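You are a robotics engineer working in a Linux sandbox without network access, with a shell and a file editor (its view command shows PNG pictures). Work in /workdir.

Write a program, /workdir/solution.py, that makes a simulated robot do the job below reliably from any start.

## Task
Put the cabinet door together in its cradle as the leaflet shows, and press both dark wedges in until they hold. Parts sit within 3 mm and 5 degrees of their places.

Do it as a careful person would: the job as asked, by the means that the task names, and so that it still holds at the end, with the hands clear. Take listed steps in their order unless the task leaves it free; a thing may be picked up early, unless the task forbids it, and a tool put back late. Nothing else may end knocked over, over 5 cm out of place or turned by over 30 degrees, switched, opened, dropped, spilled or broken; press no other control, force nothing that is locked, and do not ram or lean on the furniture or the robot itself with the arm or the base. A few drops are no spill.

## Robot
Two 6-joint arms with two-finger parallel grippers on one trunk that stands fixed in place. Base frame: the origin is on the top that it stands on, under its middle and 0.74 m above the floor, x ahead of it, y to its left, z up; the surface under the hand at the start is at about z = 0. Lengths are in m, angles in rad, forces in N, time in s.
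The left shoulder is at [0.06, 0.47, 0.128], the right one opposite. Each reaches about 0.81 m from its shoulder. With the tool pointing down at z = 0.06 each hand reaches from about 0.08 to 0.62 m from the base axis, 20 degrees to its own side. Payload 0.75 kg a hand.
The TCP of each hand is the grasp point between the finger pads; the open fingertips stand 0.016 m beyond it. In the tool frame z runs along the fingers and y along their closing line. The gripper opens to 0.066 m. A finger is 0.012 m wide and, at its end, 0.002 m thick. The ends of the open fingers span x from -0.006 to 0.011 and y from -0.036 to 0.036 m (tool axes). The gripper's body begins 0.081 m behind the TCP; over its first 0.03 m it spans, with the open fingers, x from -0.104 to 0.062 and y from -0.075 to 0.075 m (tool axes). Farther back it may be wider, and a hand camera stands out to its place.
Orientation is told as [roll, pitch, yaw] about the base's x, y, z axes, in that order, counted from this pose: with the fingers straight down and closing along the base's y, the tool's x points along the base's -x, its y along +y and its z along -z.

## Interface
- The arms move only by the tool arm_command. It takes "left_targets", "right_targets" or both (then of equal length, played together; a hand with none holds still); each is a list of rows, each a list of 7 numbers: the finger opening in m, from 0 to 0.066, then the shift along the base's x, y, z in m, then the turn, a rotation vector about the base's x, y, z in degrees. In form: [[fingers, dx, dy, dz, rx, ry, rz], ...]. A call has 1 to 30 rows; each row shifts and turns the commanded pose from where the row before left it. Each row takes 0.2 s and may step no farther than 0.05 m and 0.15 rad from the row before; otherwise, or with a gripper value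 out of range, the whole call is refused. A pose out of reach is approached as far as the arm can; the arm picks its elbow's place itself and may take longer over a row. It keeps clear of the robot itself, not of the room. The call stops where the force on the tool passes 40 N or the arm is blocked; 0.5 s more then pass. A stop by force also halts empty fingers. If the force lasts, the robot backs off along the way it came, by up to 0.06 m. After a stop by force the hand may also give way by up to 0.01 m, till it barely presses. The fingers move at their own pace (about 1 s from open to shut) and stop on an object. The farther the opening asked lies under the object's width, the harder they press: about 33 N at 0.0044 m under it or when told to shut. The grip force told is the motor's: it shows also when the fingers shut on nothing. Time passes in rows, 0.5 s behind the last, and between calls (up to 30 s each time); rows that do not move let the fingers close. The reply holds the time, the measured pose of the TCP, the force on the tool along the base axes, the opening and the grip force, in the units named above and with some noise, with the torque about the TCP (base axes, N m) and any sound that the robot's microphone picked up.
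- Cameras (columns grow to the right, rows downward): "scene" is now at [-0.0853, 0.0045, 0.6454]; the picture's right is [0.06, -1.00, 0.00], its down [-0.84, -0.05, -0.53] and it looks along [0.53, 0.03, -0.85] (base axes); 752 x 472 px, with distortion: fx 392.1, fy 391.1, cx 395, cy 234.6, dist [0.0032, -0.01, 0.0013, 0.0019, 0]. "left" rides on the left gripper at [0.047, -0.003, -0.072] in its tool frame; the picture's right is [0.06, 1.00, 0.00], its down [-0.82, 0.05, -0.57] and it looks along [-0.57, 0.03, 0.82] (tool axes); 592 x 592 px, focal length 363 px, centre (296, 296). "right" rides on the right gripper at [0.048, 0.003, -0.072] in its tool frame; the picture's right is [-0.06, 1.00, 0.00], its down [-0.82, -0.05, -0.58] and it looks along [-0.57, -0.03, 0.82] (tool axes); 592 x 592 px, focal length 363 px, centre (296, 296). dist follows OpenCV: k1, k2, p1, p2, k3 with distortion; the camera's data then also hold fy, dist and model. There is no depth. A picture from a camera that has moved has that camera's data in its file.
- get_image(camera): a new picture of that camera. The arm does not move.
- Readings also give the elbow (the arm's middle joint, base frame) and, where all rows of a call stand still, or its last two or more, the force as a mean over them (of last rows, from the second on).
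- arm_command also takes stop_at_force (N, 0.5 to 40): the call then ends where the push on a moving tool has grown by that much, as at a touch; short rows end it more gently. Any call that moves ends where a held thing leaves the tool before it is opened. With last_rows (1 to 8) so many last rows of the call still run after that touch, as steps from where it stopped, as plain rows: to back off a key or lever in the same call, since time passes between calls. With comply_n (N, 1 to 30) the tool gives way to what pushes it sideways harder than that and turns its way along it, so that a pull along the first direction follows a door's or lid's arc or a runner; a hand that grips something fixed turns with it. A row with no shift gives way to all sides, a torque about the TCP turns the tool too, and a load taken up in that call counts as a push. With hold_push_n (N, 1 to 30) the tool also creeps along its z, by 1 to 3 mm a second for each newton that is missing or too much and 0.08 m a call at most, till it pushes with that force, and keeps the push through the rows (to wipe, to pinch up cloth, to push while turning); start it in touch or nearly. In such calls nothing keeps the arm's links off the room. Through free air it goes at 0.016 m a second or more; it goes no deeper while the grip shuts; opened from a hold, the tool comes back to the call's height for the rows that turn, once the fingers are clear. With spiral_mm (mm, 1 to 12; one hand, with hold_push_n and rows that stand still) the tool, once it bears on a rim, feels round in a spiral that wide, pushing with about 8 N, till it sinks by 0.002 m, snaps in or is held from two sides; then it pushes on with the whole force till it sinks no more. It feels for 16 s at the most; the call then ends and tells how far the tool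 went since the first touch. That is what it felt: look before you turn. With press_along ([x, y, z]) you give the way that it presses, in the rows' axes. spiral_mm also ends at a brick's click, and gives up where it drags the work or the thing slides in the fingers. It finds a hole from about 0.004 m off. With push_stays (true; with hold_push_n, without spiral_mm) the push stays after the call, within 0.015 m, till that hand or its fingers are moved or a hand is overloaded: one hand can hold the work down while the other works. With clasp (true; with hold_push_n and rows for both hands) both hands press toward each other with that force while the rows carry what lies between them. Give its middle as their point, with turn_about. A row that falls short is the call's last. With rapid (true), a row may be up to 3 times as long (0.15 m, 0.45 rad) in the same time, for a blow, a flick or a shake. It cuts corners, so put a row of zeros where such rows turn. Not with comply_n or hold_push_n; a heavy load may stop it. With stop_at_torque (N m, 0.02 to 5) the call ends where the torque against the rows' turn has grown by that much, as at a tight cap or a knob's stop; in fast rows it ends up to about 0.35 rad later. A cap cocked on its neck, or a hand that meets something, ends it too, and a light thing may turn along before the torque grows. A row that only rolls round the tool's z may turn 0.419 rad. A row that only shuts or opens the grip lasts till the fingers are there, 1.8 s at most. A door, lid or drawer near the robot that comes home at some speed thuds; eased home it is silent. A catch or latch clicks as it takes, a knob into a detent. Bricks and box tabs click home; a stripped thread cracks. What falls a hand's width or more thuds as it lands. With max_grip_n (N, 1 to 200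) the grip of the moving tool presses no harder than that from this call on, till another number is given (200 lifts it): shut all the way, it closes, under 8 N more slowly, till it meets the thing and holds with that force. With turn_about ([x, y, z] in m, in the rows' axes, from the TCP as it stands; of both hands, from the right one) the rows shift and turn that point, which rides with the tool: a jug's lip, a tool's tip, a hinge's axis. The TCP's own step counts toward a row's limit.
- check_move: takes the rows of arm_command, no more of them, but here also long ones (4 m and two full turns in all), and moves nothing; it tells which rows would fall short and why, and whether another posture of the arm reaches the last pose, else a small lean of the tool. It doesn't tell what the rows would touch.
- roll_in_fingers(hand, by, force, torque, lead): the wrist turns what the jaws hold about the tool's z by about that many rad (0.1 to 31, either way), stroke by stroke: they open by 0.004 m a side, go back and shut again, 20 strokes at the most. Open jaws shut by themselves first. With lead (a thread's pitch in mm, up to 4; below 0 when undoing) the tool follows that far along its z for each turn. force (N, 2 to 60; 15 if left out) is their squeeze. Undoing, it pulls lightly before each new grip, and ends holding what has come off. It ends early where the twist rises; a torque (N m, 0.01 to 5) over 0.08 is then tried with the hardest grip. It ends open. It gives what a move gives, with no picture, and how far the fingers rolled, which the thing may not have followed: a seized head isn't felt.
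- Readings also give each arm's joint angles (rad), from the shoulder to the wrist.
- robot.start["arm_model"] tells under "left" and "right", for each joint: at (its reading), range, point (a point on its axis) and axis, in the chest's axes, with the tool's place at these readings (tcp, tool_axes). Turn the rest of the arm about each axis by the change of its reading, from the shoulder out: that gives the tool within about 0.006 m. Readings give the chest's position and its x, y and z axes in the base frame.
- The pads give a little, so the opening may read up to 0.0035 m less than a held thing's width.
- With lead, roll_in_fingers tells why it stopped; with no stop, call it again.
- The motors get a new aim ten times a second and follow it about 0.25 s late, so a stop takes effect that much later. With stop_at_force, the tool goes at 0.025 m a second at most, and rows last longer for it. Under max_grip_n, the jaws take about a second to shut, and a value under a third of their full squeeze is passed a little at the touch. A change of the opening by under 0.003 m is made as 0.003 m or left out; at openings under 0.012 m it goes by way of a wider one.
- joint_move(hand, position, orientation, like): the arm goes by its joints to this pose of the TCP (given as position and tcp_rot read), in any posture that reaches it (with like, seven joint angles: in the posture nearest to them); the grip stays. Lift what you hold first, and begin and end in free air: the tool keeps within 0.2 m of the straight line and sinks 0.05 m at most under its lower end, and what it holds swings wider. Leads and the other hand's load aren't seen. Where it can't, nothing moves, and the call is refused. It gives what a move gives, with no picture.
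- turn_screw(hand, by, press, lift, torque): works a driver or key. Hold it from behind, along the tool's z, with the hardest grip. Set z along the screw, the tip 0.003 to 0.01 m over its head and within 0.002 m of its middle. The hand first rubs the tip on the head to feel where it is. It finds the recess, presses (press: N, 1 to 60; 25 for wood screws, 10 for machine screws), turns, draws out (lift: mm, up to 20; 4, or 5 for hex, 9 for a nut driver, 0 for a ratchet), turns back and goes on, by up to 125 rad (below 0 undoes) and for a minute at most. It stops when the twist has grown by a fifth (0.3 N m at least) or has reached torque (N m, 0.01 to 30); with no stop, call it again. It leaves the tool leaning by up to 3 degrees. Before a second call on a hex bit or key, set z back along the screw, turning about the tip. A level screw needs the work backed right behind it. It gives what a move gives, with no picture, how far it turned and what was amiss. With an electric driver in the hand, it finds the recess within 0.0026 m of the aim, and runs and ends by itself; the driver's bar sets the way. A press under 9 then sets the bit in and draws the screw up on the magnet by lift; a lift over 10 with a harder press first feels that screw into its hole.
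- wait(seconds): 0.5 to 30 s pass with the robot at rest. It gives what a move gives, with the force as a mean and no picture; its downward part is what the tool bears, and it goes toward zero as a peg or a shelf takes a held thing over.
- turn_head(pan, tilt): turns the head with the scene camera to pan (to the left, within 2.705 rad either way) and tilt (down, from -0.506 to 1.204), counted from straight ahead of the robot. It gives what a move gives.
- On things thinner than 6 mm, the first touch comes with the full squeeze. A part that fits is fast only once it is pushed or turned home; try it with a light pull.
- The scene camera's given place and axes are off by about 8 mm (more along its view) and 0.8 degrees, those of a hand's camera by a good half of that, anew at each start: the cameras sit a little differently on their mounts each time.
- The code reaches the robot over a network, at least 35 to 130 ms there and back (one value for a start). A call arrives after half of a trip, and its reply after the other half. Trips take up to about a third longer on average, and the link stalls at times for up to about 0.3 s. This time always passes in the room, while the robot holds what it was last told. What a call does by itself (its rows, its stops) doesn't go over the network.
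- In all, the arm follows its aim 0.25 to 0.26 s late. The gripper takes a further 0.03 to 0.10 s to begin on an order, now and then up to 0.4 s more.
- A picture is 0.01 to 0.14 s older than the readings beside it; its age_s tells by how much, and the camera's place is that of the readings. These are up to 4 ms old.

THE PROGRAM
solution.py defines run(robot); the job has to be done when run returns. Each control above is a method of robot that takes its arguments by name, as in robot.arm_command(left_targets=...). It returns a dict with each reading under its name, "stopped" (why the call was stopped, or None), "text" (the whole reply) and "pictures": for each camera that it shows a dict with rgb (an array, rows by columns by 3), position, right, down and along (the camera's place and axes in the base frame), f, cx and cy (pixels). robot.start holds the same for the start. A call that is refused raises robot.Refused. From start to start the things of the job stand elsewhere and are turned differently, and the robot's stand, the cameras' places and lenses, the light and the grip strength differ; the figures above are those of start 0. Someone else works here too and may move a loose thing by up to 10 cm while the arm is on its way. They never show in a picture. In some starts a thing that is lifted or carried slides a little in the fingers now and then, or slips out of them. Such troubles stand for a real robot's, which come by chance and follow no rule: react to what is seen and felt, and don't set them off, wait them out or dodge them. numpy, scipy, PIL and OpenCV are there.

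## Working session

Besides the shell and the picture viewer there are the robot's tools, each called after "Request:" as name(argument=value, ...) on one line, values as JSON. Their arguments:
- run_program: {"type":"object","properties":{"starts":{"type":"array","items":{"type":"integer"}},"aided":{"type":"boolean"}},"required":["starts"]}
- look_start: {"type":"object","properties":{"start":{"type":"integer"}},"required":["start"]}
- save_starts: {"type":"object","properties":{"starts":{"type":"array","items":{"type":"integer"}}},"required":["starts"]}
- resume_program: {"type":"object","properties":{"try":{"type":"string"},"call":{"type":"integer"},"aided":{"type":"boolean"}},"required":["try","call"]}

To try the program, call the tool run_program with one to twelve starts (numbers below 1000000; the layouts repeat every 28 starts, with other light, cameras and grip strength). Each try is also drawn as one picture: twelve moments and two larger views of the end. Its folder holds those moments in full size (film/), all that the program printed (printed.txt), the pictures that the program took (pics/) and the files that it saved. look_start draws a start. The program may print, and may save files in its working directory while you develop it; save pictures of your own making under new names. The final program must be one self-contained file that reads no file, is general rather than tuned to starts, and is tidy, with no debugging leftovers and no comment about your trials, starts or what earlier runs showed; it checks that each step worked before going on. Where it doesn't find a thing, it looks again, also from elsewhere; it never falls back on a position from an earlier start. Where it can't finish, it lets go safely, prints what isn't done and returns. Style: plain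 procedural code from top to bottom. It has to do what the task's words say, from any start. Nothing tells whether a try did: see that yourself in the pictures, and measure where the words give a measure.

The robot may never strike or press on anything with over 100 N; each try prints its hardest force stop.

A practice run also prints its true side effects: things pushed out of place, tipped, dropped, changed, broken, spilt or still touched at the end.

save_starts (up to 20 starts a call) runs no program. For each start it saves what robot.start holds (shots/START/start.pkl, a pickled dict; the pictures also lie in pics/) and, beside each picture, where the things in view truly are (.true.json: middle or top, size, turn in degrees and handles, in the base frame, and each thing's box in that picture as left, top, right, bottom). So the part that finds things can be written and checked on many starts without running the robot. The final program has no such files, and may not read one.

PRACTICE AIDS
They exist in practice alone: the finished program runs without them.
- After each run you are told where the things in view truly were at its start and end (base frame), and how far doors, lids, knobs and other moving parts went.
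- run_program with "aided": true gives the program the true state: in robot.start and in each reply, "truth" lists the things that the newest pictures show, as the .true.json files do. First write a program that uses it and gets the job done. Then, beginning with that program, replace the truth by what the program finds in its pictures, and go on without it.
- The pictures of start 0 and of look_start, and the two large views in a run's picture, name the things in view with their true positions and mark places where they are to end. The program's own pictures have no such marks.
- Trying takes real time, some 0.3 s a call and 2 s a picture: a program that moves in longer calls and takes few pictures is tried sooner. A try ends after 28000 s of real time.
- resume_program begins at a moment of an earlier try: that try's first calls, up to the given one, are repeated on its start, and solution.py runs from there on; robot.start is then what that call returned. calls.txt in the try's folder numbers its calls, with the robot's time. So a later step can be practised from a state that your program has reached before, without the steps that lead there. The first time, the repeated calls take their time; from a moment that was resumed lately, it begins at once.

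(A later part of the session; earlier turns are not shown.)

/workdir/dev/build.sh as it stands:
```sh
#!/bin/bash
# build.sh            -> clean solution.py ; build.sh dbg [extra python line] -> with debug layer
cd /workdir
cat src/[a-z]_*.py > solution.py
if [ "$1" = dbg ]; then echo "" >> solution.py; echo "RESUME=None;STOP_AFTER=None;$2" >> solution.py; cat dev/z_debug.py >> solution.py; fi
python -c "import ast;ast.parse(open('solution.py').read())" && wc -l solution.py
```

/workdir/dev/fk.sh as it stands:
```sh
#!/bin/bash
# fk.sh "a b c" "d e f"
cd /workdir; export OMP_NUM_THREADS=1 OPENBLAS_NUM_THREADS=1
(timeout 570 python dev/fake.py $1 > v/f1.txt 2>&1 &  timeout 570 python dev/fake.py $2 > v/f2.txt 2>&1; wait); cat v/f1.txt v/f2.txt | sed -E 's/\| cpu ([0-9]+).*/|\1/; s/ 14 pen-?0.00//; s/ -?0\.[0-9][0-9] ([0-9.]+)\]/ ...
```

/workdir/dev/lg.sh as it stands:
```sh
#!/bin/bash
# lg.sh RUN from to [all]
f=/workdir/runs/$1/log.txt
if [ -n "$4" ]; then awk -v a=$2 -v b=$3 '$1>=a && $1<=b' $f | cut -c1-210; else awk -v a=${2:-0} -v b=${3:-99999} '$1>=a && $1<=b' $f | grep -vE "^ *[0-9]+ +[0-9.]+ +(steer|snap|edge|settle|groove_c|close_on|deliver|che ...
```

```bash
cd /workdir; cat src/i_job.py; cat dev/z_debug.py
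```

```text
# ---------------------------------------------------------------- putting parts in

TROUBLES = 12
FINGERTIP = np.array([0.005, 0.0, 0.017])


def plan_put(job, arm):
    """The best seat for the part as it is held now, or None."""
    kind = job["things"][arm["held"]]["kind"]
    flips = np.array(SYMMETRIES[kind])
    plans = []
    for seat in seats_for(job, kind):
        index, joints, cost = seat_holds(job, arm, arm["held"], seat, flips @ inverse(arm["grip"]),
                                         np.full(len(flips), arm["width"]))
        plans += [{"cost": cost[k], "seat": seat, "flip": flips[index[k]], "joints": joints[k]}
                  for k in range(len(index))]
    return min(plans, key=lambda plan: plan["cost"], default=None)


def watch(job, arm, name, frame, points, keep_off=()):
    """Takes the free hand to where its camera best adds to the scene camera in placing these points of a part."""
    body, others, marks = (SHAPES[job["things"][name]["kind"]], frame), bodies_of(job, name), jig_points(job)
    scene = {**job["scene lens"], "pose": job["scene"][0], "robot": arm_bodies(job["arms"][OTHER[arm["hand"]]])}
    known = np.linalg.inv(spread_of(0.003, 0.03)) + sharpness(scene, body, others) / 4
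    points = apply(frame, points)
    carries = np.array([carried_to(frame[:3, 3], point)[:3] for point in points])

    def liking(view, joints):
        doubt = carries @ np.linalg.inv(known + sharpness(view, body, others)) @ np.swapaxes(carries, 1, 2)
        blur = np.einsum("nii,i->", doubt, [1, 1, 0.2]) / len(points) + 0.0002 ** 2
        return 0.5 * showing(view, marks, bodies_of(job)).mean() - 0.6 * np.log(blur)

    around = np.vstack([points + offset for offset in job["rng"].normal(size=(16, 3)) * [0.006, 0.008, 0.006]])
    size = np.ptp(around, axis=0).max()
    return look_at(job, arm, around + [0, 0, 0.012], (0.13 + 0.4 * size, 0.24 + 0.4 * size), liking, [name], keep_off)


def height_of(thing):
    """How far the part's leading points are above their seat."""
    tips = np.array(FITS[thing["kind"]]["tips"])
    return apply(inverse(thing["seat"]) @ thing["pose"], tips)[:, 2] - tips[:, 2]


def wiggle(job, arm, thing, height, radius):
    """Moves the part round in small circles while it bears lightly on what has stopped it."""
    twist = radius / PITCH if thing["kind"] == "upper stile" else 0
    follow(job, arm, [thing["seat"] @ shift(radius * np.cos(angle) * (not twist or angle < 7), radius * np.sin(angle), height)
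                      @ turn(z=twist * np.cos(angle) * (angle > 7)) @ inverse(arm["grip"])
                      for angle in np.arange(17) * np.pi / 4] + [thing["seat"] @ shift(z=height) @ inverse(arm["grip"])])


def lower(job, arm, thing, stop):
    """Lowers the lined-up part to this height, or as far as it goes without force."""
    fit = FITS[thing["kind"]]
    height, stalls = height_of(thing).mean(), 0
    while height > stop + 0.001 and stalls < 3:
        near_rim = any(-0.003 < height - rim < 0.012 for rim in fit["rims"])
        aim = max(height - (0.005 if near_rim else 0.01), stop - 0.002)
        edge_toward(job, arm, thing["seat"] @ shift(z=aim) @ inverse(arm["grip"]), apply(arm["grip"], fit["tips"]),
                    (1, 1, 0.7), False)
        if height - height_of(thing).mean() < 0.3 * (height - aim):
            stalls += 1
            if height > stop + 0.003:
                wiggle(job, arm, thing, aim, 0.0005 + 0.0012 * stalls)
        elif height - height_of(thing).mean() > 0.004:
            stalls = 0
        height = height_of(thing).mean()


def lowest_free(job, arm, name):
    """How low the held part can be taken before the hand comes too near the door."""
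    thing = job["things"][name]
    heights = np.arange(FITS[thing["kind"]]["release"], 0.003, -0.002)
    tools = np.reshape([thing["seat"] @ shift(z=height) @ inverse(arm["grip"]) for height in heights], (-1, 4, 4))
    joints = postures(arm["hand"], tools, arm["errors"])[int(arm["joints"][4] < 0)]
    free = [np.isfinite(at).all() and room_for(arm, at, bodies_of(job, name), arm["width"] + 0.01)[0] > 0.003
            for at in joints]
    return min(heights[np.cumprod(free) > 0], default=FITS[thing["kind"]]["release"])


def draw_out(job, arm):
    """Lifts the held part straight up if it stands in the door."""
    thing = job["things"][arm["held"]]
    for seat in seats_for(job, thing["kind"]):
        place = apply(inverse(seat), thing["pose"][:3, 3])
        rise = FITS[thing["kind"]]["rims"][0] + HOVER - place[2]
        if length(place[:2]) < 0.015 and 0.008 < rise < 0.2:
            steer(job, arm, shift(z=rise) @ tool_of(arm))


def put(job, arm, plan):
    """Lines the held part up over its seat, lowers it in and lets go."""
    name, watcher = arm["held"], job["arms"][OTHER[arm["hand"]]]
    thing, seat = job["things"][name], plan["seat"]
    fit = FITS[thing["kind"]]
    tips, above = fit["tips"], seat @ shift(z=fit["rims"][0] + 0.004)
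    arm["grip"] = arm["grip"] @ plan["flip"]
    thing["seat"] = seat
    park(job, watcher)
    travel(job, arm, plan["joints"][-1])
    planned = thing["pose"]
    views = watch(job, watcher, name, planned, tips, [body for at in plan["joints"] for body in arm_bodies(arm, at)])
    measure_held(job, arm, pictures(job, arm["hand"]), views + pictures(job, "scene"))
    check_unmoved(thing, planned, inverse(arm["grip"]), 2)
    for attempt in range(3):
        for _ in range(4):
            settle(job, arm, above @ inverse(arm["grip"]), apply(arm["grip"], tips), (1, 1, 0.3))
            before = thing["pose"]
            measure_held(job, arm, pictures(job, watcher["hand"], "scene"))
            if np.abs(apply(before, tips) - apply(thing["pose"], tips)).max() < 0.001:
                break
        lower(job, arm, thing, fit["check"])
        measure_held(job, arm, pictures(job, watcher["hand"], "scene"))
        astray = (apply(thing["pose"], tips) - apply(seat, tips)) @ seat[:3, :2]
        if height_of(thing).max() < fit["check"] + 0.006 and np.abs(astray).max() < 0.005:
            break
        draw_out(job, arm)
    else:
        raise RuntimeError(f"the {thing['kind']} doesn't go in")
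    lower(job, arm, thing, lowest_free(job, arm, name))
    arm["held"] = None
    thing.update(state="placed", pushes=0, pose=seat @ shift(z=height_of(thing).mean() / 2))
    set_fingers(job, arm, widest(arm, plan["joints"][:2], arm["width"], bodies_of(job, name)))
    back_off(job, arm)
    check_placed(job, name, pictures(job, *HANDS, "scene"))


def check_placed(job, name, views):
    """Measures how high a part stands in the door. One that has left its slot counts as loose again."""
    thing = job["things"][name]
    thing["pose"] = thing["seat"] @ shift(z=max(height_of(thing).mean(), 0))
    doubt = own_spread(thing["seat"], np.array([0.0005, 0.0007, 0.003]), np.array([0.015, 0.005, 0.005]))
    if not refit(job, name, [views], doubt):
        lose(job, name)
    if length(apply(inverse(thing["seat"]), thing["pose"][:3, 3])[:2]) > 0.006:
        thing["state"] = "loose"
        raise RuntimeError(f"the {thing['kind']} stands askew")


def push_home(job, name):
    """Presses on the top of a placed part, on the side that stands higher, with the shut fingertips."""
    thing = job["things"][name]
    fit, down = FITS[thing["kind"]], -thing["seat"][:3, 2]
    top = np.r_[0, fit["push"][0] * np.sign(fit["tips"][height_of(thing).argmax()][1]), SHAPES[thing["kind"]]["high"][2]]
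    tools = np.array([turn(x=np.pi) @ turn(z=roll) @ turn(y=lean) @ shift(*-FINGERTIP)
                      for roll in np.radians(np.arange(0, 360, 15)) for lean in (0, 0.2, -0.2, 0.4, -0.4)])
    plans = []
    for hand, arm in job["arms"].items():
        index, joints, cost = holds(arm, pose(thing["seat"][:3, :3], apply(thing["pose"], top)) @ tools,
                                    np.zeros(len(tools)), np.zeros(3), bodies_of(job, name))
        cost = cost + 4 * (1 + tools[index, 2, 2]) + length(SHOULDER[hand] - thing["pose"][:3, 3])
        plans += [(cost[k], hand, index[k], joints[k]) for k in range(len(index))]
    thing["pushes"] += 1
    if not plans:
        raise RuntimeError(f"the {thing['kind']} can't be reached from above")
    _, hand, index, joints = min(plans, key=lambda plan: plan[0])
    arm, watcher = job["arms"][hand], job["arms"][OTHER[hand]]
    park(job, watcher)
    set_fingers(job, arm, 0)
    travel(job, arm, joints[0])
    views = watch(job, watcher, name, thing["pose"], [top], [body for at in joints for body in arm_bodies(arm, at)])
    check_placed(job, name, views + pictures(job, hand, "scene"))
    touch = pose(thing["seat"][:3, :3], apply(thing["pose"], top)) @ tools[index]
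    settle(job, arm, shift(*-0.005 * down) @ touch, [FINGERTIP], (1, 1, 0.3))
    try:
        for _ in range(12):
            before = apply(tool_of(arm), FINGERTIP)
            sunk = (before - apply(touch, FINGERTIP)) @ down
            steer(job, arm, shift(*(sunk + 0.005) * down) @ touch)
            if (apply(tool_of(arm), FINGERTIP) - before) @ down < 0.001 or sunk > height_of(thing).max() + 0.003:
                break
        for share in (0.5, 0.8, 1, 1, 1, 0.3):
            press(job, arm, FINGERTIP, down * fit["push"][1] * share)
        thing["pressed"] = True
    finally:
        steer(job, arm, shift(*-BACK_OFF * down) @ touch)
    thing["pose"] = shift(*down * height_of(thing).mean() / 2) @ thing["pose"]
    check_placed(job, name, pictures(job, *HANDS, "scene"))


def seated(thing):
    if thing["state"] != "placed" or (thing["kind"] == "wedge" and not thing.get("pressed")):
        return False
    return height_of(thing).mean() < 0.0025 and height_of(thing).max() < 0.0035


# ---------------------------------------------------------------- the job

def lying_on(job, name):
    """The loose things that would be lifted along with this one."""
    thing = job["things"][name]
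    points = apply(thing["pose"], SHAPES[thing["kind"]]["points"])
    lifted = np.vstack([points + [0, 0, lift] for lift in (0.008, 0.02, 0.035)])
    return [other for other, loose in job["things"].items()
            if other != name and loose["state"] == "loose" and loose["pose"][2, 3] > thing["pose"][2, 3] - 0.005
            and loose["kind"] in RAILS and within(SHAPES["rail"], apply(inverse(loose["pose"]), lifted), -0.002).any()]


def hemmed_in(job, name):
    """Whether the growing door would keep the hands from taking this part well."""
    thing = job["things"][name]
    tools, widths, costs = GRASPS[thing["kind"]]
    around, least = bodies_of(job, *(other for other in LOOSE if other != "leaflet")), []
    for bodies in (around, around + door_to_come(job, thing["kind"])):
        found = [holds(arm, thing["pose"] @ tools, widths, LIFT, bodies) for arm in job["arms"].values()]
        least.append(min((cost + costs[index]).min(initial=9) for index, _, cost in found))
    return least[1] > least[0] + 0.4


def in_the_way(job):
    """Whether the upper stile should be moved aside now, before the door grows beside it."""
    stile = job["things"]["upper stile"]
    return stile.get("moves", 0) < 2 and not lying_on(job, "upper stile") and hemmed_in(job, "upper stile")


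def take_one(job, names):
    """Picks up one of the named parts: the uppermost first, and before others one that the door would hem in."""
    things = job["things"]
    for name in sorted(names, key=lambda name: 0.01 * things[name].get("misses", 0) + len(lying_on(job, name))
                       - things[name]["pose"][2, 3] - 0.03 * (things[name]["kind"] in RAILS and hemmed_in(job, name))):
        plan = plan_pick(job, name)
        if plan:
            return pick(job, name, plan)
    raise RuntimeError(f"the {things[names[0]]['kind']} lies where the fingers can't take it")


def deliver(job, arm):
    """Puts the held part into the door, after handing it over where this hold won't do."""
    name = arm["held"]
    draw_out(job, arm)
    if job["things"][name]["kind"] == "rail":
        read_grooves(job, arm)
    for _ in range(5):
        taker = job["arms"][OTHER[arm["hand"]]]
        plan = plan_put(job, arm)
        if plan and plan["cost"] < HAND_OVER:
            return put(job, arm, plan)
        better = plan_hand_over(job, arm, good_grasps(job, taker, name))
        if plan and not better:
            return put(job, arm, plan)
        better = better or plan_hand_over(job, arm, GRASPS[job["things"][name]["kind"]])
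        if not better:
            break
        hand_over(job, arm, better)
        arm = taker
    raise RuntimeError(f"no hold was found with which the {job['things'][name]['kind']} can be put in")


def fit_parts(job, names):
    """One step toward seating the named parts in the door. Gives True once there is nothing more to do."""
    things = job["things"]
    holder = next((arm for arm in job["arms"].values() if arm["held"]), None)
    proud = [name for name in names
             if things[name]["state"] == "placed" and not seated(things[name]) and things[name]["pushes"] < 3]
    waiting = [name for name in names if things[name]["state"] != "placed"]
    if holder and holder["held"] not in names:
        set_down(job, holder)
    elif holder:
        deliver(job, holder)
    elif proud:
        push_home(job, proud[0])
    elif waiting:
        check_loose(job)
        aside = things["upper stile"]["state"] == "loose" and "upper stile" not in names and in_the_way(job)
        plan = aside and plan_pick(job, "upper stile", onward=False)
        if plan:
            pick(job, "upper stile", plan)
        else:
            take_one(job, waiting)
    return not (holder or proud or waiting)


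def persist(step, job, *arguments):
    """Repeats a step until it tells that its work is done, and begins it anew after a trouble."""
    troubles = 0
    while True:
        try:
            for arm in job["arms"].values():
                if not arm["held"] and arm["opening"] == 0 and arm["width"] > 0.003:
                    set_fingers(job, arm, arm["width"] + 0.012)
            if step(job, *arguments):
                return
        except RuntimeError as trouble:
            troubles += 1
            if troubles > TROUBLES:
                raise
            print(f"Trying again: {trouble}.")


STEPS = [("rails", ["rail 1", "rail 2", "rail 3"]), ("panels", ["panel 1", "panel 2"]),
         ("upper stile", ["upper stile"]), ("wedges", ["wedge 1", "wedge 2"])]


def run(robot):
    job = begin(robot)
    left = [title for title, _ in STEPS]
    try:
        persist(find_jig, job)
        persist(survey, job)
        for title, names in STEPS:
            persist(fit_parts, job, names)
            left.remove(title)
    except RuntimeError as trouble:
        print(f"Gave up: {trouble}. Not done: {', '.join(left)}.")
    for arm in job["arms"].values():
        park(job, arm)

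# ================= debug layer =================
import pickle,time,traceback,sys,warnings
np.set_printoptions(precision=2,suppress=True,linewidth=220)
LOG=open('log.txt','w');DB={'n':0,'clock':0,'depth':0,'views':[],'calls':[],'job':None,'t0':time.time(),'truth':None}
def log(*a): print('%4d %6.1f'%(DB['n'],DB['clock']),' '*DB['depth'],*a,file=LOG,flush=True)
def mm(d): return '[%s|%s]'%(' '.join('%.1f'%x for x in d[:3]*1000),' '.join('%.1f'%x for x in np.degrees(d[3:])))
class Wrap:
    def __init__(s,r): s.r=r;s.start=r.start;s.Refused=r.Refused
    def __getattr__(s,k):
        def f(**a):
            DB['n']+=1
            try: rep=getattr(s.r,k)(**a)
            except s.Refused as e: DB['n']-=1;log('REFUSED',k,str(e)[:200]);raise
            DB['clock']=rep.get('clock',DB['clock'])
            if rep.get('truth'): DB['truth']=rep['truth']
            if k!='get_image':
                DB['calls'].append((DB['n'],k,a,{x:y for x,y in rep.items() if x not in('pictures','text','truth')},{h:(m['aim'].copy(),m['lead'].copy()) for h,m in DB['job']['arms'].items()} if DB['job'] else None))
                if rep['stopped']: log('STOPPED',k,rep['stopped'])
                t=[l for l in rep['text'].split('\n') if any(w in l.lower() for w in ('sound','heard','click','thud','short'))]
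                if t: log('TEXT',' '.join(t)[:200])
            return rep
        return f
def traced(name,show=lambda *a,**k:'',after=None,check=False):
    f=globals()[name]
    def g(*a,**k):
        if check: checkpoint(name)
        log(name,show(*a,**k));DB['depth']+=1
        try:
            r=f(*a,**k)
            if after: log('->',after(r,*a,**k))
            return r
        except RuntimeError as e: log('!!',e);raise
        finally: DB['depth']-=1
    globals()[name]=g
def checkpoint(name):
    job=DB['job'];pickle.dump({k:v for k,v in job.items() if k!='robot'},open('ck_%04d.pkl'%DB['n'],'wb'));dump()
def dump(): pickle.dump({'views':DB['views'],'calls':DB['calls']},open('log.pkl','wb'))
NAME={id(s):k for k,s in SHAPES.items()}
_fit_camera,_snap,_fit_body,_begin,_run=fit_camera,snap,fit_body,begin,run
def fit_camera(view,fixed,others,start,doubt,rng):
    r=_fit_camera(view,fixed,others,start,doubt,rng);DB['cam']='s%.2f n%d %s'%(r['support'],r['count'],mm(difference(r['pose'],start)));return r
def snap(job,camera):
    DB['cam']='';v=_snap(job,camera);v['n']=DB['n'];log('snap',camera,DB['cam'],'' if v.get('fitted') else 'UNFIT')
    DB['views'].append({**{k:x for k,x in v.items() if k not in('image','robot')},'camera':camera,'robot':[(NAME[id(s)],T) for s,T in v['robot']],'things':{k:dict(t) for k,t in job['things'].items()}});return v
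def fit_body(views,shape,others,start,doubt,rng):
    r=_fit_body(views,shape,others,start,doubt,rng);DB.setdefault('fits',[]).append((views[0].get('n'),r['support'],r['worth'],r['count']));return r
_refit=refit
def refit(job,name,groups,doubt):
    DB['fits']=[];t=job['things'][name];b=t['pose'];r=_refit(job,name,groups,doubt);views=sum(groups,[])
    log('refit',name,r,' '.join('%d:s%.2f w%.2f n%d'%max([f for f in DB['fits'] if f[0]==g[0]['n']],key=lambda f:f[1]+f[2]) for g in groups if g),'moved',mm(difference(t['pose'],b)),('seat '+mm(difference(inverse(t['seat'])@t['pose'],pose()))) if 'seat' in t else t['pose'][:3,3]*1000)
    for v in DB['views'][-4:]:
        if v['n'] in [u['n'] for u in views]: v['things'][name]=dict(t)
    return r
def begin(robot):
    if RESUME:
        job=pickle.load(open(RESUME,'rb'));job['robot']=robot;DB['n']=int(RESUME[-8:-4])
        globals().update(find_jig=lambda j:True,survey=lambda j:True)
    else: job=_begin(robot)
    DB['job']=job;return job
def desc(g): return 'cl%s ap%s pin%s'%('xyz'[np.abs(g[:3,1]).argmax()],np.round(g[:3,2],1),np.round(apply(g,PINCH)*1000).astype(int))
traced('find_jig',after=lambda r,job:job['jig'][:2,3]*1000);traced('survey',after=lambda r,job:[a['errors']*1000 for a in job['arms'].values()])
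traced('find',lambda v,s,*a:NAME[id(s)],lambda r,*a:r and 'score %.2f s%.2f w%.2f n%d %s'%(r['score'],r['support'],r['worth'],r['count'],r['pose'][:3,3]*1000))
traced('take_one',lambda job,n,**k:n);traced('deliver');traced('set_down')
traced('pick',lambda job,n,p:'%s %s %s cost %.1f'%(n,p['arm']['hand'],desc(p['grasp']),p['cost']))
traced('hand_over',lambda job,g,p:'to %s %s'%(p['arm']['hand'],desc(p['grasp'])))
traced('close_on',after=lambda r,job,n,p:'width %.4f'%p['arm']['width'])
traced('put',lambda job,a,p:'%s %s seat %s cost %.1f'%(a['held'],a['hand'],p['seat'][:3,3]*1000,p['cost']))
traced('push_home',lambda job,n:n);traced('lower');traced('check_placed')
traced('groove_contrast',after=lambda r,*a:r)
traced('settle',after=lambda r,*a,**k:'%.1f'%(r*1000))
_steer,_press=steer,press
def steer(job,arm,goal,*a,**k):
    b=difference(goal,tool_of(arm));_steer(job,arm,goal,*a,**k);log('steer',arm['hand'][0],mm(b),'miss',mm(difference(tool_of(arm),goal)),'F',arm['force'].round(0))
_edge=edge_toward
def edge_toward(job,arm,goal,pts,*a):
    e=lambda:((apply(tool_of(arm),pts)-apply(goal,pts))*1000).round(1).tolist();b=e();r=_edge(job,arm,goal,pts,*a)
    if r: log('edge',b,'->',e(),'F',arm['force'].round(0))
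    return r
traced('wiggle',lambda j,a,t,h,r:'%.1f'%(h*1000),lambda r,j,a,t,*x:height_of(t)*1000)
def press(job,arm,p,f):
    b=tool_of(arm);_press(job,arm,p,f);log('press',f,'moved',mm(difference(tool_of(arm),b)),'F',arm['force'].round(0))
_fit_parts=fit_parts
class Done(Exception): pass
def fit_parts(job,names):
    if not RESUME or DB['n']>int(RESUME[-8:-4]) or any(job['things'][n]['state']!='placed' or not seated(job['things'][n]) for n in names): checkpoint('fit')
    r=_fit_parts(job,names)
    if r and STOP_AFTER in names: raise Done
    return r
def run(robot):
    try: _run(Wrap(robot))
    except Done: pass
    except Exception: traceback.print_exc(file=LOG);print(traceback.format_exc()[-600:])
    checkpoint('end');log('end');print('calls',DB['n'],'clock %.0f real %.0f cpu %.0f'%(DB['clock'],time.time()-DB['t0'],time.process_time()))
```

```bash
cd /workdir; dev/build.sh dbg "TROUBLES=4"; cat dev/fake.py | head -120; dev/fk.sh "27 22" "17 24"
```

```text
2144 solution.py
# offline kinematic test: python dev/fake.py 0 1 2 ...
exec(open('/workdir/dev/lib.py').read())
import types,traceback
def all_truth(st):
    out={}
    for s in (st,st+28):
        for f in glob.glob(f'/workdir/shots/{s}/pics/*.true.json'):
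            for t in json.load(open(f))['things']: out[t['name'],tuple(np.round(t['centre'],2))]=t
    o=[]
    for t in out.values():
        if not any(u['name']==t['name'] and length(np.subtract(u['centre'],t['centre']))<.01 for u in o): o.append(t)
    return o
def layout(st):
    tr=all_truth(st);C=cradle_of(tr);th=jig_things(C);n=0;rails=[]
    for t in tr:
        yaw=rotation([0,0,np.radians(t['yaw']+90)]);c=list(t['centre'])
        if t['name']=='door leaflet': c[2]=0;th['leaflet']=dict(kind='leaflet',pose=pose(yaw,c),state='loose')
        if t['name']=='upper stile': th['upper stile']=dict(kind='upper stile',pose=pose(yaw,c),state='loose')
        if 'rail' in t['name']: rails.append(t)
    for t in sorted(rails,key=lambda t:t['centre'][2]):
        n+=1;yaw=rotation([0,0,np.radians(t['yaw']+90)]);c=t['centre'];tl=np.radians(t['tilt'])
        if abs(c[2]-.0225)<.002 and t['tilt']>87: cands=[pose(rotation([0,0,np.radians(t['yaw']+a)])@rotation([np.pi/2,0,0]),c) for a in (0,)]
        else: cands=[pose(yaw@rotation([0,s*tl,0]),c) for s in (1,-1)]
        B=[(SHAPES[x['kind']],x['pose']) for x in th.values()]
        def pen(T):
            P=apply(T,SHAPES['rail']['points']);g=gaps_to(B,P[:,None],np.zeros(1));return np.minimum(g,0).sum()+np.minimum(P[:,2],0).sum()
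        T=max(cands,key=pen);th[f'rail {n}']=dict(kind='rail',pose=T,state='loose',true=t['name'],pen=pen(T))
    return C,th
class Fake:
    class Refused(Exception): pass
    def __init__(s,st):
        s.start=pickle.load(open(f'/workdir/shots/{st}/start.pkl','rb'));s.n=0;s.t=0;s.next_width=0
        s.q={h:np.delete(s.start[h+'_joint angles'],2) for h in HANDS};s.w={h:.066 for h in HANDS}
    def reply(s):
        s.n+=1;r={'stopped':None}
        for h in HANDS: r.update({h+'_joint angles':np.insert(s.q[h],2,0),h+'_position':tool_pose(h,s.q[h],NO_ERRORS)[:3,3],h+'_width':s.w[h],h+'_contact_force':[0,0,0]})
        return r
    def wait(s,seconds): s.t+=seconds;return s.reply()
    def joint_move(s,hand,position,orientation,like): s.q[hand]=np.delete(like,2);s.t+=2;return s.reply()
    def arm_command(s,**k):
        (h,rows),=k.items();h=h.split('_')[0];T=tool_pose(h,s.q[h],NO_ERRORS);s.t+=.5+.2*len(rows)
        for r in rows:
            T=nudged(T,np.r_[r[1:4],np.radians(r[4:])]);s.w[h]=r[0] if r[0]>0 else s.next_width
        q=postures(h,T[None],NO_ERRORS)[int(s.q[h][4]<0),0]
        if np.isfinite(q).all(): s.q[h]=q
        else: print('  fake: unreachable row')
        return s.reply()
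FRICTION=FRICTION*0+1e-9
def sag(arm,j): return np.zeros(6)
NP=[0]
def snap(job,camera):
    NP[0]+=1
    return {**job['scene lens'],'pose':job['scene'][0] if camera=='scene' else camera_model(job['arms'][camera],job['arms'][camera]['joints'])[0],'robot':[]}
def refit(job,name,views,doubt):
    t=job['things'][name]
    if t['state']=='placed': t['pose']=t['seat']@shift(z=.008 if t['kind']=='wedge' and not t.get('pushed') else 0)
    return True
def check_loose(job):
    for a in job['arms'].values(): park(job,a)
def groove_contrast(job,name,view,side): return .5 if job['things'][name]['true']=='middle rail' or side==job['things'][name].setdefault('side',job['rng'].choice([1,-1])) else 0
def press(job,arm,p,f): pass
def desc(g): return 'cl%s ap%s pin%s'%('xyz'[np.abs(g[:3,1]).argmax()],np.round(g[:3,2],1),np.round(apply(g,PINCH)*1000).astype(int))
_close=close_on
def close_on(job,name,plan):
    job['robot'].next_width=plan['width']-.0005
    OUT.append('%s%s'%(plan['arm']['hand'][0].upper(),'(%.1f)'%plan['cost'] if 'cost' in plan else '>'))
    if VERB: print('   grasp',name,plan['arm']['hand'],desc(plan['grasp']),'toolz',(job['things'][name]['pose']@plan['grasp'])[:3,2].round(2),'open %.3f'%plan['arm']['opening'])
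    _close(job,name,plan)
_put=put
def put(job,arm,plan):
    OUT.append('[%s %.2f %.1f]'%(job['things'][arm['held']]['kind'][:3],(inverse(job['jig'])@plan['seat'])[1,3],plan['cost']))
    if VERB: print('   put toolz',tool_pose(arm['hand'],plan['joints'][1],NO_ERRORS)[:3,2].round(2),plan['joints'][1].round(2))
    _put(job,arm,plan)
_ho=hand_over
def hand_over(job,g,p):
    OUT.append('<%.0f'%(1000*hands_apart(p['grasp'][None],p['width'],inverse(g['grip']),g['width'])[0]));_ho(job,g,p)
_lf=lowest_free
def lowest_free(job,a,n):
    r=_lf(job,a,n)
    if r>0: OUT.append('v%.0f'%(r*1000))
    return r
_sd=set_down
def set_down(job,arm):
    n=arm['held'];_sd(job,arm);OUT.append('{down %s %s}'%(n,job['things'][n]['pose'][:3,3].round(2)))
_watch=watch
def watch(job,arm,name,frame,points,keep):
    v=_watch(job,arm,name,frame,points,keep);points=apply(frame,points)
    if not v: OUT.append('NOVIEW')
    elif VERB: print('   watch from',(v[0]['pose'][:3,3]-points.mean(0)).round(2))
    return v
_push=push_home
def push_home(job,name):
    job['robot'].next_width=0;job['things'][name]['pushed']=1;_push(job,name)
VERB='-v' in sys.argv;TROUBLES=1
_travel=travel
def travel(job,arm,goal):
    try: _travel(job,arm,goal)
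    except RuntimeError:
        B=obstacles_for(job,arm);N=[k for k,t in job['things'].items() if k!=arm['held']]+['o']*6
        for q in (arm['joints'],goal):
            g=[room_for(arm,q,[b],arm['width'],load_of(job,arm))[0] for b in B];print('   route',q.round(2),'%.1f'%(min(g)*1000),N[np.argmin(g)],'self %.1f'%(1000*room_for(arm,q,[],arm['width'],load_of(job,arm))[0]),[f.name for f in traceback.extract_stack()][-4:-1])
        raise
if __name__=='__main__':
  for st in [int(a) for a in sys.argv[1:] if a[0]!='-']:
    OUT=[];t0=time.time();NP[0]=0
    R=Fake(st);job=begin(R);job['jig'],job['things']=layout(st);job['scene']=(view_of(R.start['pictures']['scene'])['pose'],None)
    try:
        for a in job['arms'].values():
            swing(job,a,a['joints']-[0,.3,0,0,0,0])
        for a in job['arms'].values(): park(job,a)
        job['floor']=0
        LOOSE={k:0 for k in job['things'] if k[:4] in('leaf','uppe') or k in('rail 1','rail 2','rail 3')}
        for title,names in STEPS: persist(fit_parts,job,[n for n in names if n in job['things']])
        for a in job['arms'].values(): park(job,a)
    except RuntimeError as e: OUT.append('FAIL %s'%e)
    print(st,job['jig'][:2,3],len(job['things']),'pen%.2f'%min(t.get('pen',0) for t in job['things'].values()),' '.join(OUT),'| cpu %.0f calls %d pics %d t %.0f'%(time.time()-t0,R.n,NP[0],R.t),flush=True)
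Trying again: the rail lies where the fingers can't take it.
27 [0.315 0.03 ] L(0.1) <22 R> [end 0.0] L(0.5) <18 R> [end 0.0] FAIL the rail lies where the fingers can't take it |19
22 [ 0.315 -0.071] L(0.0) [end 0.0] L(0.4) <12 R> [end 0.0] L(0.5) [mid 0.1] R(0.2) [pan 0.0] v6 R(2.0) <14 L> [pan 0.3] v14 R(0.0) [upp 0.0] R(0.3) [wed 0.0] v14 R(0.5) [wed 0.0] v14 |30
   route [ 0.97  0.36  1.38 -0.3   1.85  2.53] 10.0 rail 3 self 22.2 ['fit_parts', 'check_loose', 'park']
   route [ 0.  -0.6  1.6  0.   1.9  0. ] 32.0 cradle self 32.0 ['fit_parts', 'check_loose', 'park']
Trying again: no free way for the right arm.
17 [ 0.315 -0.07 ] R(0.0) {down upper stile [ 0.45 -0.23  0.02]} R(0.4) [end 0.1] L(0.5) [mid 0.1] L(1.7) <12 R> [end 0.0] R(0.3) [pan 0.1] v10 R(2.0) <15 L> [pan 0.3] v14 R(0.0) [upp 0.0] R(0.3) [wed 0.0] v14 R(0.5) [wed 0.0] v14 |33
24 [ 0.265 -0.07 ] 13 pen-0.00 L(0.1) [end 0.4] L(0.5) <12 R> [end 0.0] R(0.5) [mid 0.1] R(0.2) [pan 0.0] v10 R(1.4) [pan 1.1] v20 R(0.0) [upp 0.0] R(0.3) [wed 0.0] v14 R(0.5) [wed 0.0] v14 |36
```

Request:
run_program(starts=[29,34,41,22])

```text
start 29: the program ran to its end; ended at 739 s after 534 calls; force stops 0; side effects: none; picture: runs/014_start29/film.png
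truly, at the start (base frame, m): upper stile middle [0.483, -0.077, 0.023], turned 104.0 degrees; end rail middle [0.159, 0.121, 0.01], turned 34.0 degrees; middle rail middle [0.33, 0.458, 0.01], turned 66.0 degrees; end rail middle [0.477, 0.244, 0.01], turned 161.0 degrees; raised panel middle [0.334, -0.3, 0.074], turned -90.0 degrees; raised panel middle [0.398, -0.3, 0.074], turned -90.0 degrees; dark wedge middle [0.25, -0.258, 0.028], turned -90.0 degrees; dark wedge middle [0.25, -0.302, 0.028], turned -90.0 degrees; lower stile middle [0.315, 0.03, 0.035], turned -90.0 degrees; door leaflet middle [0.675, 0.024, 0.133], turned -85.0 degrees
truly, at the end (base frame, m): upper stile middle [0.483, -0.077, 0.023], turned 104.0 degrees; end rail middle [0.315, -0.12, 0.117], turned 90.0 degrees; middle rail middle [0.315, 0.03, 0.117], turned 90.0 degrees; end rail middle [0.315, 0.18, 0.117], turned -90.0 degrees; raised panel middle [0.334, -0.3, 0.074], turned -90.0 degrees; raised panel middle [0.398, -0.3, 0.074], turned -90.0 degrees; dark wedge middle [0.25, -0.258, 0.028], turned -90.0 degrees; dark wedge middle [0.25, -0.302, 0.028], turned -90.0 degrees
Trying again: the rail slipped out of the hand.
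Trying again: the rail slipped out of the hand.
Trying again: the end rail is not where it was.
Trying again: the end rail can't be found.
Gave up: the end rail can't be found. Not done: rails, panels, upper stile, wedges.
calls 527 clock 739 real 980 cpu 158

start 34: the program ran to its end; ended at 973 s after 810 calls; force stops 0; side effects: none; picture: runs/014_start34/film.png
truly, at the start (base frame, m): upper stile middle [0.164, -0.016, 0.023], turned -86.0 degrees; end rail middle [0.446, 0.212, 0.01], turned 148.0 degrees; middle rail middle [0.279, 0.386, 0.01], turned 71.0 degrees; end rail middle [0.419, 0.056, 0.01], turned -50.0 degrees; raised panel middle [0.284, -0.35, 0.074], turned -90.0 degrees; raised panel middle [0.348, -0.35, 0.074], turned -90.0 degrees; dark wedge middle [0.2, -0.308, 0.028], turned -90.0 degrees; dark wedge middle [0.2, -0.352, 0.028], turned -90.0 degrees; lower stile middle [0.265, -0.02, 0.035], turned -90.0 degrees; door leaflet middle [0.645, -0.035, 0.133], turned -90.0 degrees
truly, at the end (base frame, m): upper stile middle [0.265, -0.019, 0.2], turned -90.0 degrees; end rail middle [0.265, 0.131, 0.117], turned -90.0 degrees; middle rail middle [0.265, -0.019, 0.117], turned 90.0 degrees; end rail middle [0.265, -0.169, 0.117], turned 91.0 degrees; raised panel middle [0.265, -0.094, 0.116], turned -90.0 degrees; raised panel middle [0.265, 0.055, 0.116], turned 90.0 degrees; dark wedge middle [0.265, -0.188, 0.216], turned -91.0 degrees; dark wedge middle [0.2, -0.352, 0.028], turned -90.0 degrees
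Trying again: the fingers did not get hold of the wedge.
Trying again: the fingers did not get hold of the wedge.
Trying again: the fingers did not get hold of the wedge.
Trying again: the fingers did not get hold of the wedge.
Gave up: the fingers did not get hold of the wedge. Not done: wedges.
calls 804 clock 973 real 1267 cpu 95

start 41: the program ran to its end; ended at 863 s after 831 calls; force stops 0; side effects: door wedge1 is still touched; picture: runs/014_start41/film.png
truly, at the start (base frame, m): upper stile middle [0.134, 0.068, 0.023], turned -76.0 degrees; end rail middle [0.424, 0.067, 0.01], turned 28.0 degrees; middle rail middle [0.49, 0.321, 0.01], turned 137.0 degrees; end rail middle [0.334, 0.459, 0.01], turned -112.0 degrees; raised panel middle [0.334, -0.3, 0.074], turned -90.0 degrees; raised panel middle [0.398, -0.3, 0.074], turned -90.0 degrees; dark wedge middle [0.25, -0.258, 0.028], turned -90.0 degrees; dark wedge middle [0.25, -0.302, 0.028], turned -90.0 degrees; lower stile middle [0.315, 0.03, 0.035], turned -90.0 degrees; door leaflet middle [0.67, 0.167, 0.133], turned -83.0 degrees
truly, at the end (base frame, m): upper stile middle [0.315, 0.03, 0.2], turned 90.0 degrees; end rail middle [0.315, -0.12, 0.117], turned 90.0 degrees; middle rail middle [0.315, 0.03, 0.117], turned 90.0 degrees; end rail middle [0.315, 0.18, 0.117], turned -90.0 degrees; raised panel middle [0.315, -0.046, 0.116], turned -90.0 degrees; raised panel middle [0.315, 0.104, 0.116], turned 90.0 degrees; dark wedge middle [0.315, -0.139, 0.216], turned 90.0 degrees; dark wedge middle [0.242, -0.461, 0.357], turned -179.0 degrees
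Trying again: the wedge can't be made out in the hand.
Trying again: the wedge can't be made out in the hand.
Trying again: the wedge can't be made out in the hand.
Trying again: the wedge can't be made out in the hand.
Gave up: the fingers did not get hold of the wedge. Not done: wedges.
calls 818 clock 863 real 1169 cpu 96

start 22: the program ran to its end; ended at 453 s after 367 calls; force stops 0; side effects: door rail0 is still touched; picture: runs/014_start22/film.png
truly, at the start (base frame, m): upper stile middle [0.474, -0.108, 0.023], turned 117.0 degrees; end rail middle [0.125, 0.315, 0.01], turned 110.0 degrees; middle rail middle [0.533, 0.206, 0.01], turned -3.0 degrees; end rail middle [0.301, 0.127, 0.073], turned -179.0 degrees; raised panel middle [0.334, -0.4, 0.074], turned -90.0 degrees; raised panel middle [0.398, -0.4, 0.074], turned -90.0 degrees; dark wedge middle [0.25, -0.358, 0.028], turned -90.0 degrees; dark wedge middle [0.25, -0.402, 0.028], turned -90.0 degrees; lower stile middle [0.315, -0.071, 0.035], turned -90.0 degrees; door leaflet middle [0.684, -0.07, 0.133], turned -90.0 degrees
truly, at the end (base frame, m): upper stile middle [0.474, -0.108, 0.023], turned 117.0 degrees; end rail middle [0.227, -0.472, 0.357], turned 88.0 degrees; middle rail middle [0.315, -0.07, 0.117], turned -91.0 degrees; end rail middle [0.315, 0.08, 0.117], turned -91.0 degrees; raised panel middle [0.334, -0.4, 0.074], turned -90.0 degrees; raised panel middle [0.398, -0.4, 0.074], turned -90.0 degrees; dark wedge middle [0.25, -0.358, 0.028], turned -90.0 degrees; dark wedge middle [0.25, -0.402, 0.028], turned -90.0 degrees
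Trying again: the fingers did not get hold of the rail.
Trying again: the rail is not where it was.
Trying again: the fingers did not get hold of the rail.
Trying again: the fingers did not get hold of the rail.
Gave up: the end rail can't be made out in the hand. Not done: rails, panels, upper stile, wedges.
calls 362 clock 453 real 621 cpu 74
```

```bash
cd /workdir; dev/lg.sh 014_start29 | tail -n 62 | cut -c1-170
```

```text
337 refit rail 2 True 336:s0.89 w0.56 n32 moved [-0.5 -0.1 -0.3|0.0 0.2 0.0] seat [-0.5 2.0 -0.6|-0.2 0.0 0.6]
343 refit rail 2 False 341:s0.41 w0.52 n51 moved [0.0 0.0 0.0|0.0 0.0 0.0] seat [0.0 0.0 0.0|0.0 0.0 0.0]
343 !! the end rail is not where it was
343 !! the end rail is not where it was
343 !! the end rail is not where it was
358 find end rail
358 -> score 0.85 s0.37 w0.17 n165 [562.19 144.31  92.9 ]
364 find end rail
364 -> score 0.74 s0.15 w0.09 n248 [614.06 187.28  33.55]
370 find end rail
370 -> score 0.65 s0.11 w0.05 n248 [619.56 173.61  33.08]
370 find end rail
370 -> score 0.64 s0.12 w0.06 n268 [611.57 170.56  33.9 ]
370 find end rail
370 -> score 0.56 s0.18 w0.09 n175 [604.31 150.69  29.57]
370 find end rail
370 -> score 0.57 s0.29 w0.19 n283 [595.76 148.09  44.98]
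376 find end rail
376 -> score 0.57 s0.12 w0.08 n241 [610.21 175.05  30.38]
382 find end rail
382 -> score 0.50 s0.27 w0.18 n174 [312.52 214.63 158.3 ]
388 find end rail
388 -> score 0.49 s0.17 w0.13 n315 [312.42 219.63 161.44]
394 find end rail
394 -> score 0.48 s0.25 w0.18 n74 [-74.09 111.84  10.4 ]
402 find end rail
402 -> score 0.64 s0.13 w0.17 n190 [-74.03 163.34  16.75]
408 find end rail
408 -> score 0.57 s0.07 w0.11 n280 [-84.72 199.73  33.71]
414 find end rail
414 -> score 0.56 s0.10 w0.09 n302 [-72.19  34.92  13.73]
420 find end rail
420 -> score 0.53 s0.09 w0.06 n209 [ -75.12 -220.7    11.31]
440 find end rail
440 -> score 0.57 s0.16 w0.25 n93 [326.72 186.4   36.07]
446 find end rail
446 -> score 0.80 s0.13 w0.09 n257 [308.25 159.35 113.63]
452 find end rail
452 -> score 0.92 s0.13 w0.08 n337 [305.28 165.   103.26]
458 find end rail
458 -> score 0.76 s0.13 w0.08 n262 [333.85 200.99  78.24]
462 find end rail
462 -> score 0.62 s0.20 w0.11 n113 [ -64.46 -276.8    20.76]
468 find end rail
468 -> score 0.70 s0.10 w0.07 n321 [300.31 146.06  96.06]
474 find end rail
474 -> score 0.60 s0.13 w0.07 n178 [-60.95 261.95  28.1 ]
480 find end rail
480 -> score 0.62 s0.17 w0.15 n324 [-65.36 291.5   26.  ]
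488 find end rail
488 -> score 0.73 s0.19 w0.16 n306 [-75.47 265.08  31.39]
488 find end rail
488 -> score 0.75 s0.11 w0.08 n233 [ -91.16 -289.31    8.27]
496 find end rail
496 -> score 0.78 s0.06 w0.10 n159 [-97.07 -55.61  43.23]
507 find end rail
507 -> score 0.81 s0.08 w0.11 n285 [-99.9  -58.59  37.5 ]
511 find end rail
511 -> score 0.76 s0.11 w0.14 n233 [-103.67  -20.21   42.84]
521 find end rail
521 -> score 0.88 s0.14 w0.07 n322 [-107.57  -47.03   53.84]
527 end
```

```bash
cd /workdir; dev/lg.sh 014_start34 | tail -n 62 | cut -c1-170
```

```text
688 refit wedge 1 True 686:s0.86 w0.60 n66 moved [0.3 -0.0 3.7|-2.9 0.2 -0.2] seat [-0.3 -0.2 7.7|2.9 -0.2 -0.2]
688 push_home wedge 1
698 refit wedge 1 True 695:s0.83 w0.56 n60 moved [0.3 0.3 0.5|-3.1 0.0 -0.2] seat [-0.3 -0.3 8.2|3.1 -0.0 -0.2]
703 press [ -0.     0.94 -14.97] moved [0.1 -0.1 -0.1|-0.0 0.0 -0.0] F [-1. -2. 15.]
704 press [ -0.01   1.5  -23.95] moved [0.5 -0.0 -0.1|0.0 -0.2 -0.0] F [-1. -3. 21.]
705 press [ -0.01   1.87 -29.94] moved [0.6 0.1 0.1|0.0 -0.2 -0.0] F [ 1. -2. 27.]
706 press [ -0.01   1.87 -29.94] moved [0.1 0.0 -0.0|0.0 -0.1 0.0] F [ 0. -2. 28.]
707 press [ -0.01   1.87 -29.94] moved [0.0 0.0 0.0|0.0 0.0 0.0] F [-0. -2. 28.]
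708 press [-0.    0.56 -8.98] moved [-0.1 0.0 0.2|0.0 -0.0 0.0] F [-0. -1. 13.]
713 refit wedge 1 True 711:s0.81 w0.56 n59 moved [0.4 0.2 4.0|-3.1 0.0 -0.2] seat [-0.4 -0.5 8.2|3.1 -0.0 -0.2]
720 take_one ['wedge 2']
720 pick wedge 2 right clx ap[ 0.   0.9 -0.5] pin[ 0  0 14] cost 0.7
725 TEXT right hand out of reach, approached as far as the arm can: row 7 (row 7: the arm would meet the robot's body; short by 0.007 m and 0.0 rad)
728 refit wedge 2 True 727:s0.00 w0.00 n0 728:s0.92 w0.78 n35 moved [0.1 4.0 -1.4|0.5 0.3 -0.1] [ 203.53 -345.79   26.55]
729 TEXT right hand out of reach, approached as far as the arm can: row 4 (row 4: the arm would meet the robot's body; short by 0.008 m and 0.0 rad)
731 TEXT right hand out of reach, approached as far as the arm can: row 1 (row 1: the arm would meet the robot's body; short by 0.013 m and 0.0 rad)
732 TEXT right hand out of reach, approached as far as the arm can: row 1 (row 1: the arm would meet the robot's body; short by 0.024 m and 0.0 rad)
732 !! the fingers did not get hold of the wedge
732 !! the fingers did not get hold of the wedge
732 !! the fingers did not get hold of the wedge
738 take_one ['wedge 2']
738 pick wedge 2 right clx ap[ 0.   0.9 -0.5] pin[ 0  0 14] cost 0.7
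742 TEXT right hand out of reach, approached as far as the arm can: row 7 (row 7: the arm would meet the robot's body; short by 0.008 m and 0.0 rad)
745 refit wedge 2 True 744:s0.00 w0.00 n0 745:s0.92 w0.78 n35 moved [-0.0 0.3 -0.1|0.1 -0.1 0.0] [ 203.53 -345.54   26.49]
746 TEXT right hand out of reach, approached as far as the arm can: row 3 (row 3: the arm would meet the robot's body; short by 0.009 m and 0.0 rad)
748 TEXT right hand out of reach, approached as far as the arm can: row 1 (row 1: the arm would meet the robot's body; short by 0.011 m and 0.0 rad)
749 TEXT right hand out of reach, approached as far as the arm can: row 1 (row 1: the arm would meet the robot's body; short by 0.024 m and 0.0 rad)
749 !! the fingers did not get hold of the wedge
749 !! the fingers did not get hold of the wedge
749 !! the fingers did not get hold of the wedge
755 take_one ['wedge 2']
755 pick wedge 2 right clx ap[ 0.   0.9 -0.5] pin[ 0  0 19] cost 0.9
759 TEXT right hand out of reach, approached as far as the arm can: row 7 (row 7: the arm would meet the robot's body; short by 0.004 m and 0.0 rad)
762 refit wedge 2 True 761:s0.00 w0.00 n0 762:s0.89 w0.76 n35 moved [0.1 0.3 -0.1|0.0 -0.0 0.1] [ 203.58 -345.22   26.41]
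763 TEXT right hand out of reach, approached as far as the arm can: row 3 (row 3: the arm would meet the robot's body; short by 0.009 m and 0.0 rad)
765 TEXT right hand out of reach, approached as far as the arm can: row 1 (row 1: the arm would meet the robot's body; short by 0.009 m and 0.017 rad)
766 TEXT right hand out of reach, approached as far as the arm can: row 1 (row 1: the arm would meet the robot's body; short by 0.045 m and 0.017 rad)
766 !! the fingers did not get hold of the wedge
766 !! the fingers did not get hold of the wedge
766 !! the fingers did not get hold of the wedge
772 take_one ['wedge 2']
772 pick wedge 2 right clx ap[ 0.   0.9 -0.5] pin[ 0  0 14] cost 0.7
776 TEXT right hand out of reach, approached as far as the arm can: row 7 (row 7: the arm would meet the robot's body; short by 0.009 m and 0.0 rad)
779 refit wedge 2 True 778:s0.00 w0.00 n0 779:s0.92 w0.79 n35 moved [0.0 0.2 -0.1|0.0 -0.0 0.0] [ 203.59 -345.02   26.35]
780 TEXT right hand out of reach, approached as far as the arm can: row 4 (row 4: the arm would meet the robot's body; short by 0.008 m and 0.0 rad)
781 TEXT right hand out of reach, approached as far as the arm can: row 2 (row 2: the arm would meet the robot's body; short by 0.003 m and 0.0 rad)
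782 TEXT right hand out of reach, approached as far as the arm can: row 1 (row 1: the arm would meet the robot's body; short by 0.015 m and 0.017 rad)
783 TEXT right hand out of reach, approached as far as the arm can: row 1 (row 1: the arm would meet the robot's body; short by 0.024 m and 0.0 rad)
783 !! the fingers did not get hold of the wedge
783 !! the fingers did not get hold of the wedge
783 !! the fingers did not get hold of the wedge
789 take_one ['wedge 2']
789 pick wedge 2 right clx ap[ 0.   0.9 -0.5] pin[ 0  0 19] cost 0.9
793 TEXT right hand out of reach, approached as far as the arm can: row 7 (row 7: the arm would meet the robot's body; short by 0.004 m and 0.0 rad)
796 refit wedge 2 True 795:s0.00 w0.00 n0 796:s0.92 w0.78 n35 moved [-0.0 0.1 0.0|0.1 -0.0 -0.0] [ 203.55 -344.92   26.39]
797 TEXT right hand out of reach, approached as far as the arm can: row 3 (row 3: the arm would meet the robot's body; short by 0.008 m and 0.0 rad)
799 TEXT right hand out of reach, approached as far as the arm can: row 1 (row 1: the arm would meet the robot's body; short by 0.005 m and 0.0 rad)
800 TEXT right hand out of reach, approached as far as the arm can: row 1 (row 1: the arm would meet the robot's body; short by 0.023 m and 0.0 rad)
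800 !! the fingers did not get hold of the wedge
800 !! the fingers did not get hold of the wedge
800 !! the fingers did not get hold of the wedge
804 end
```

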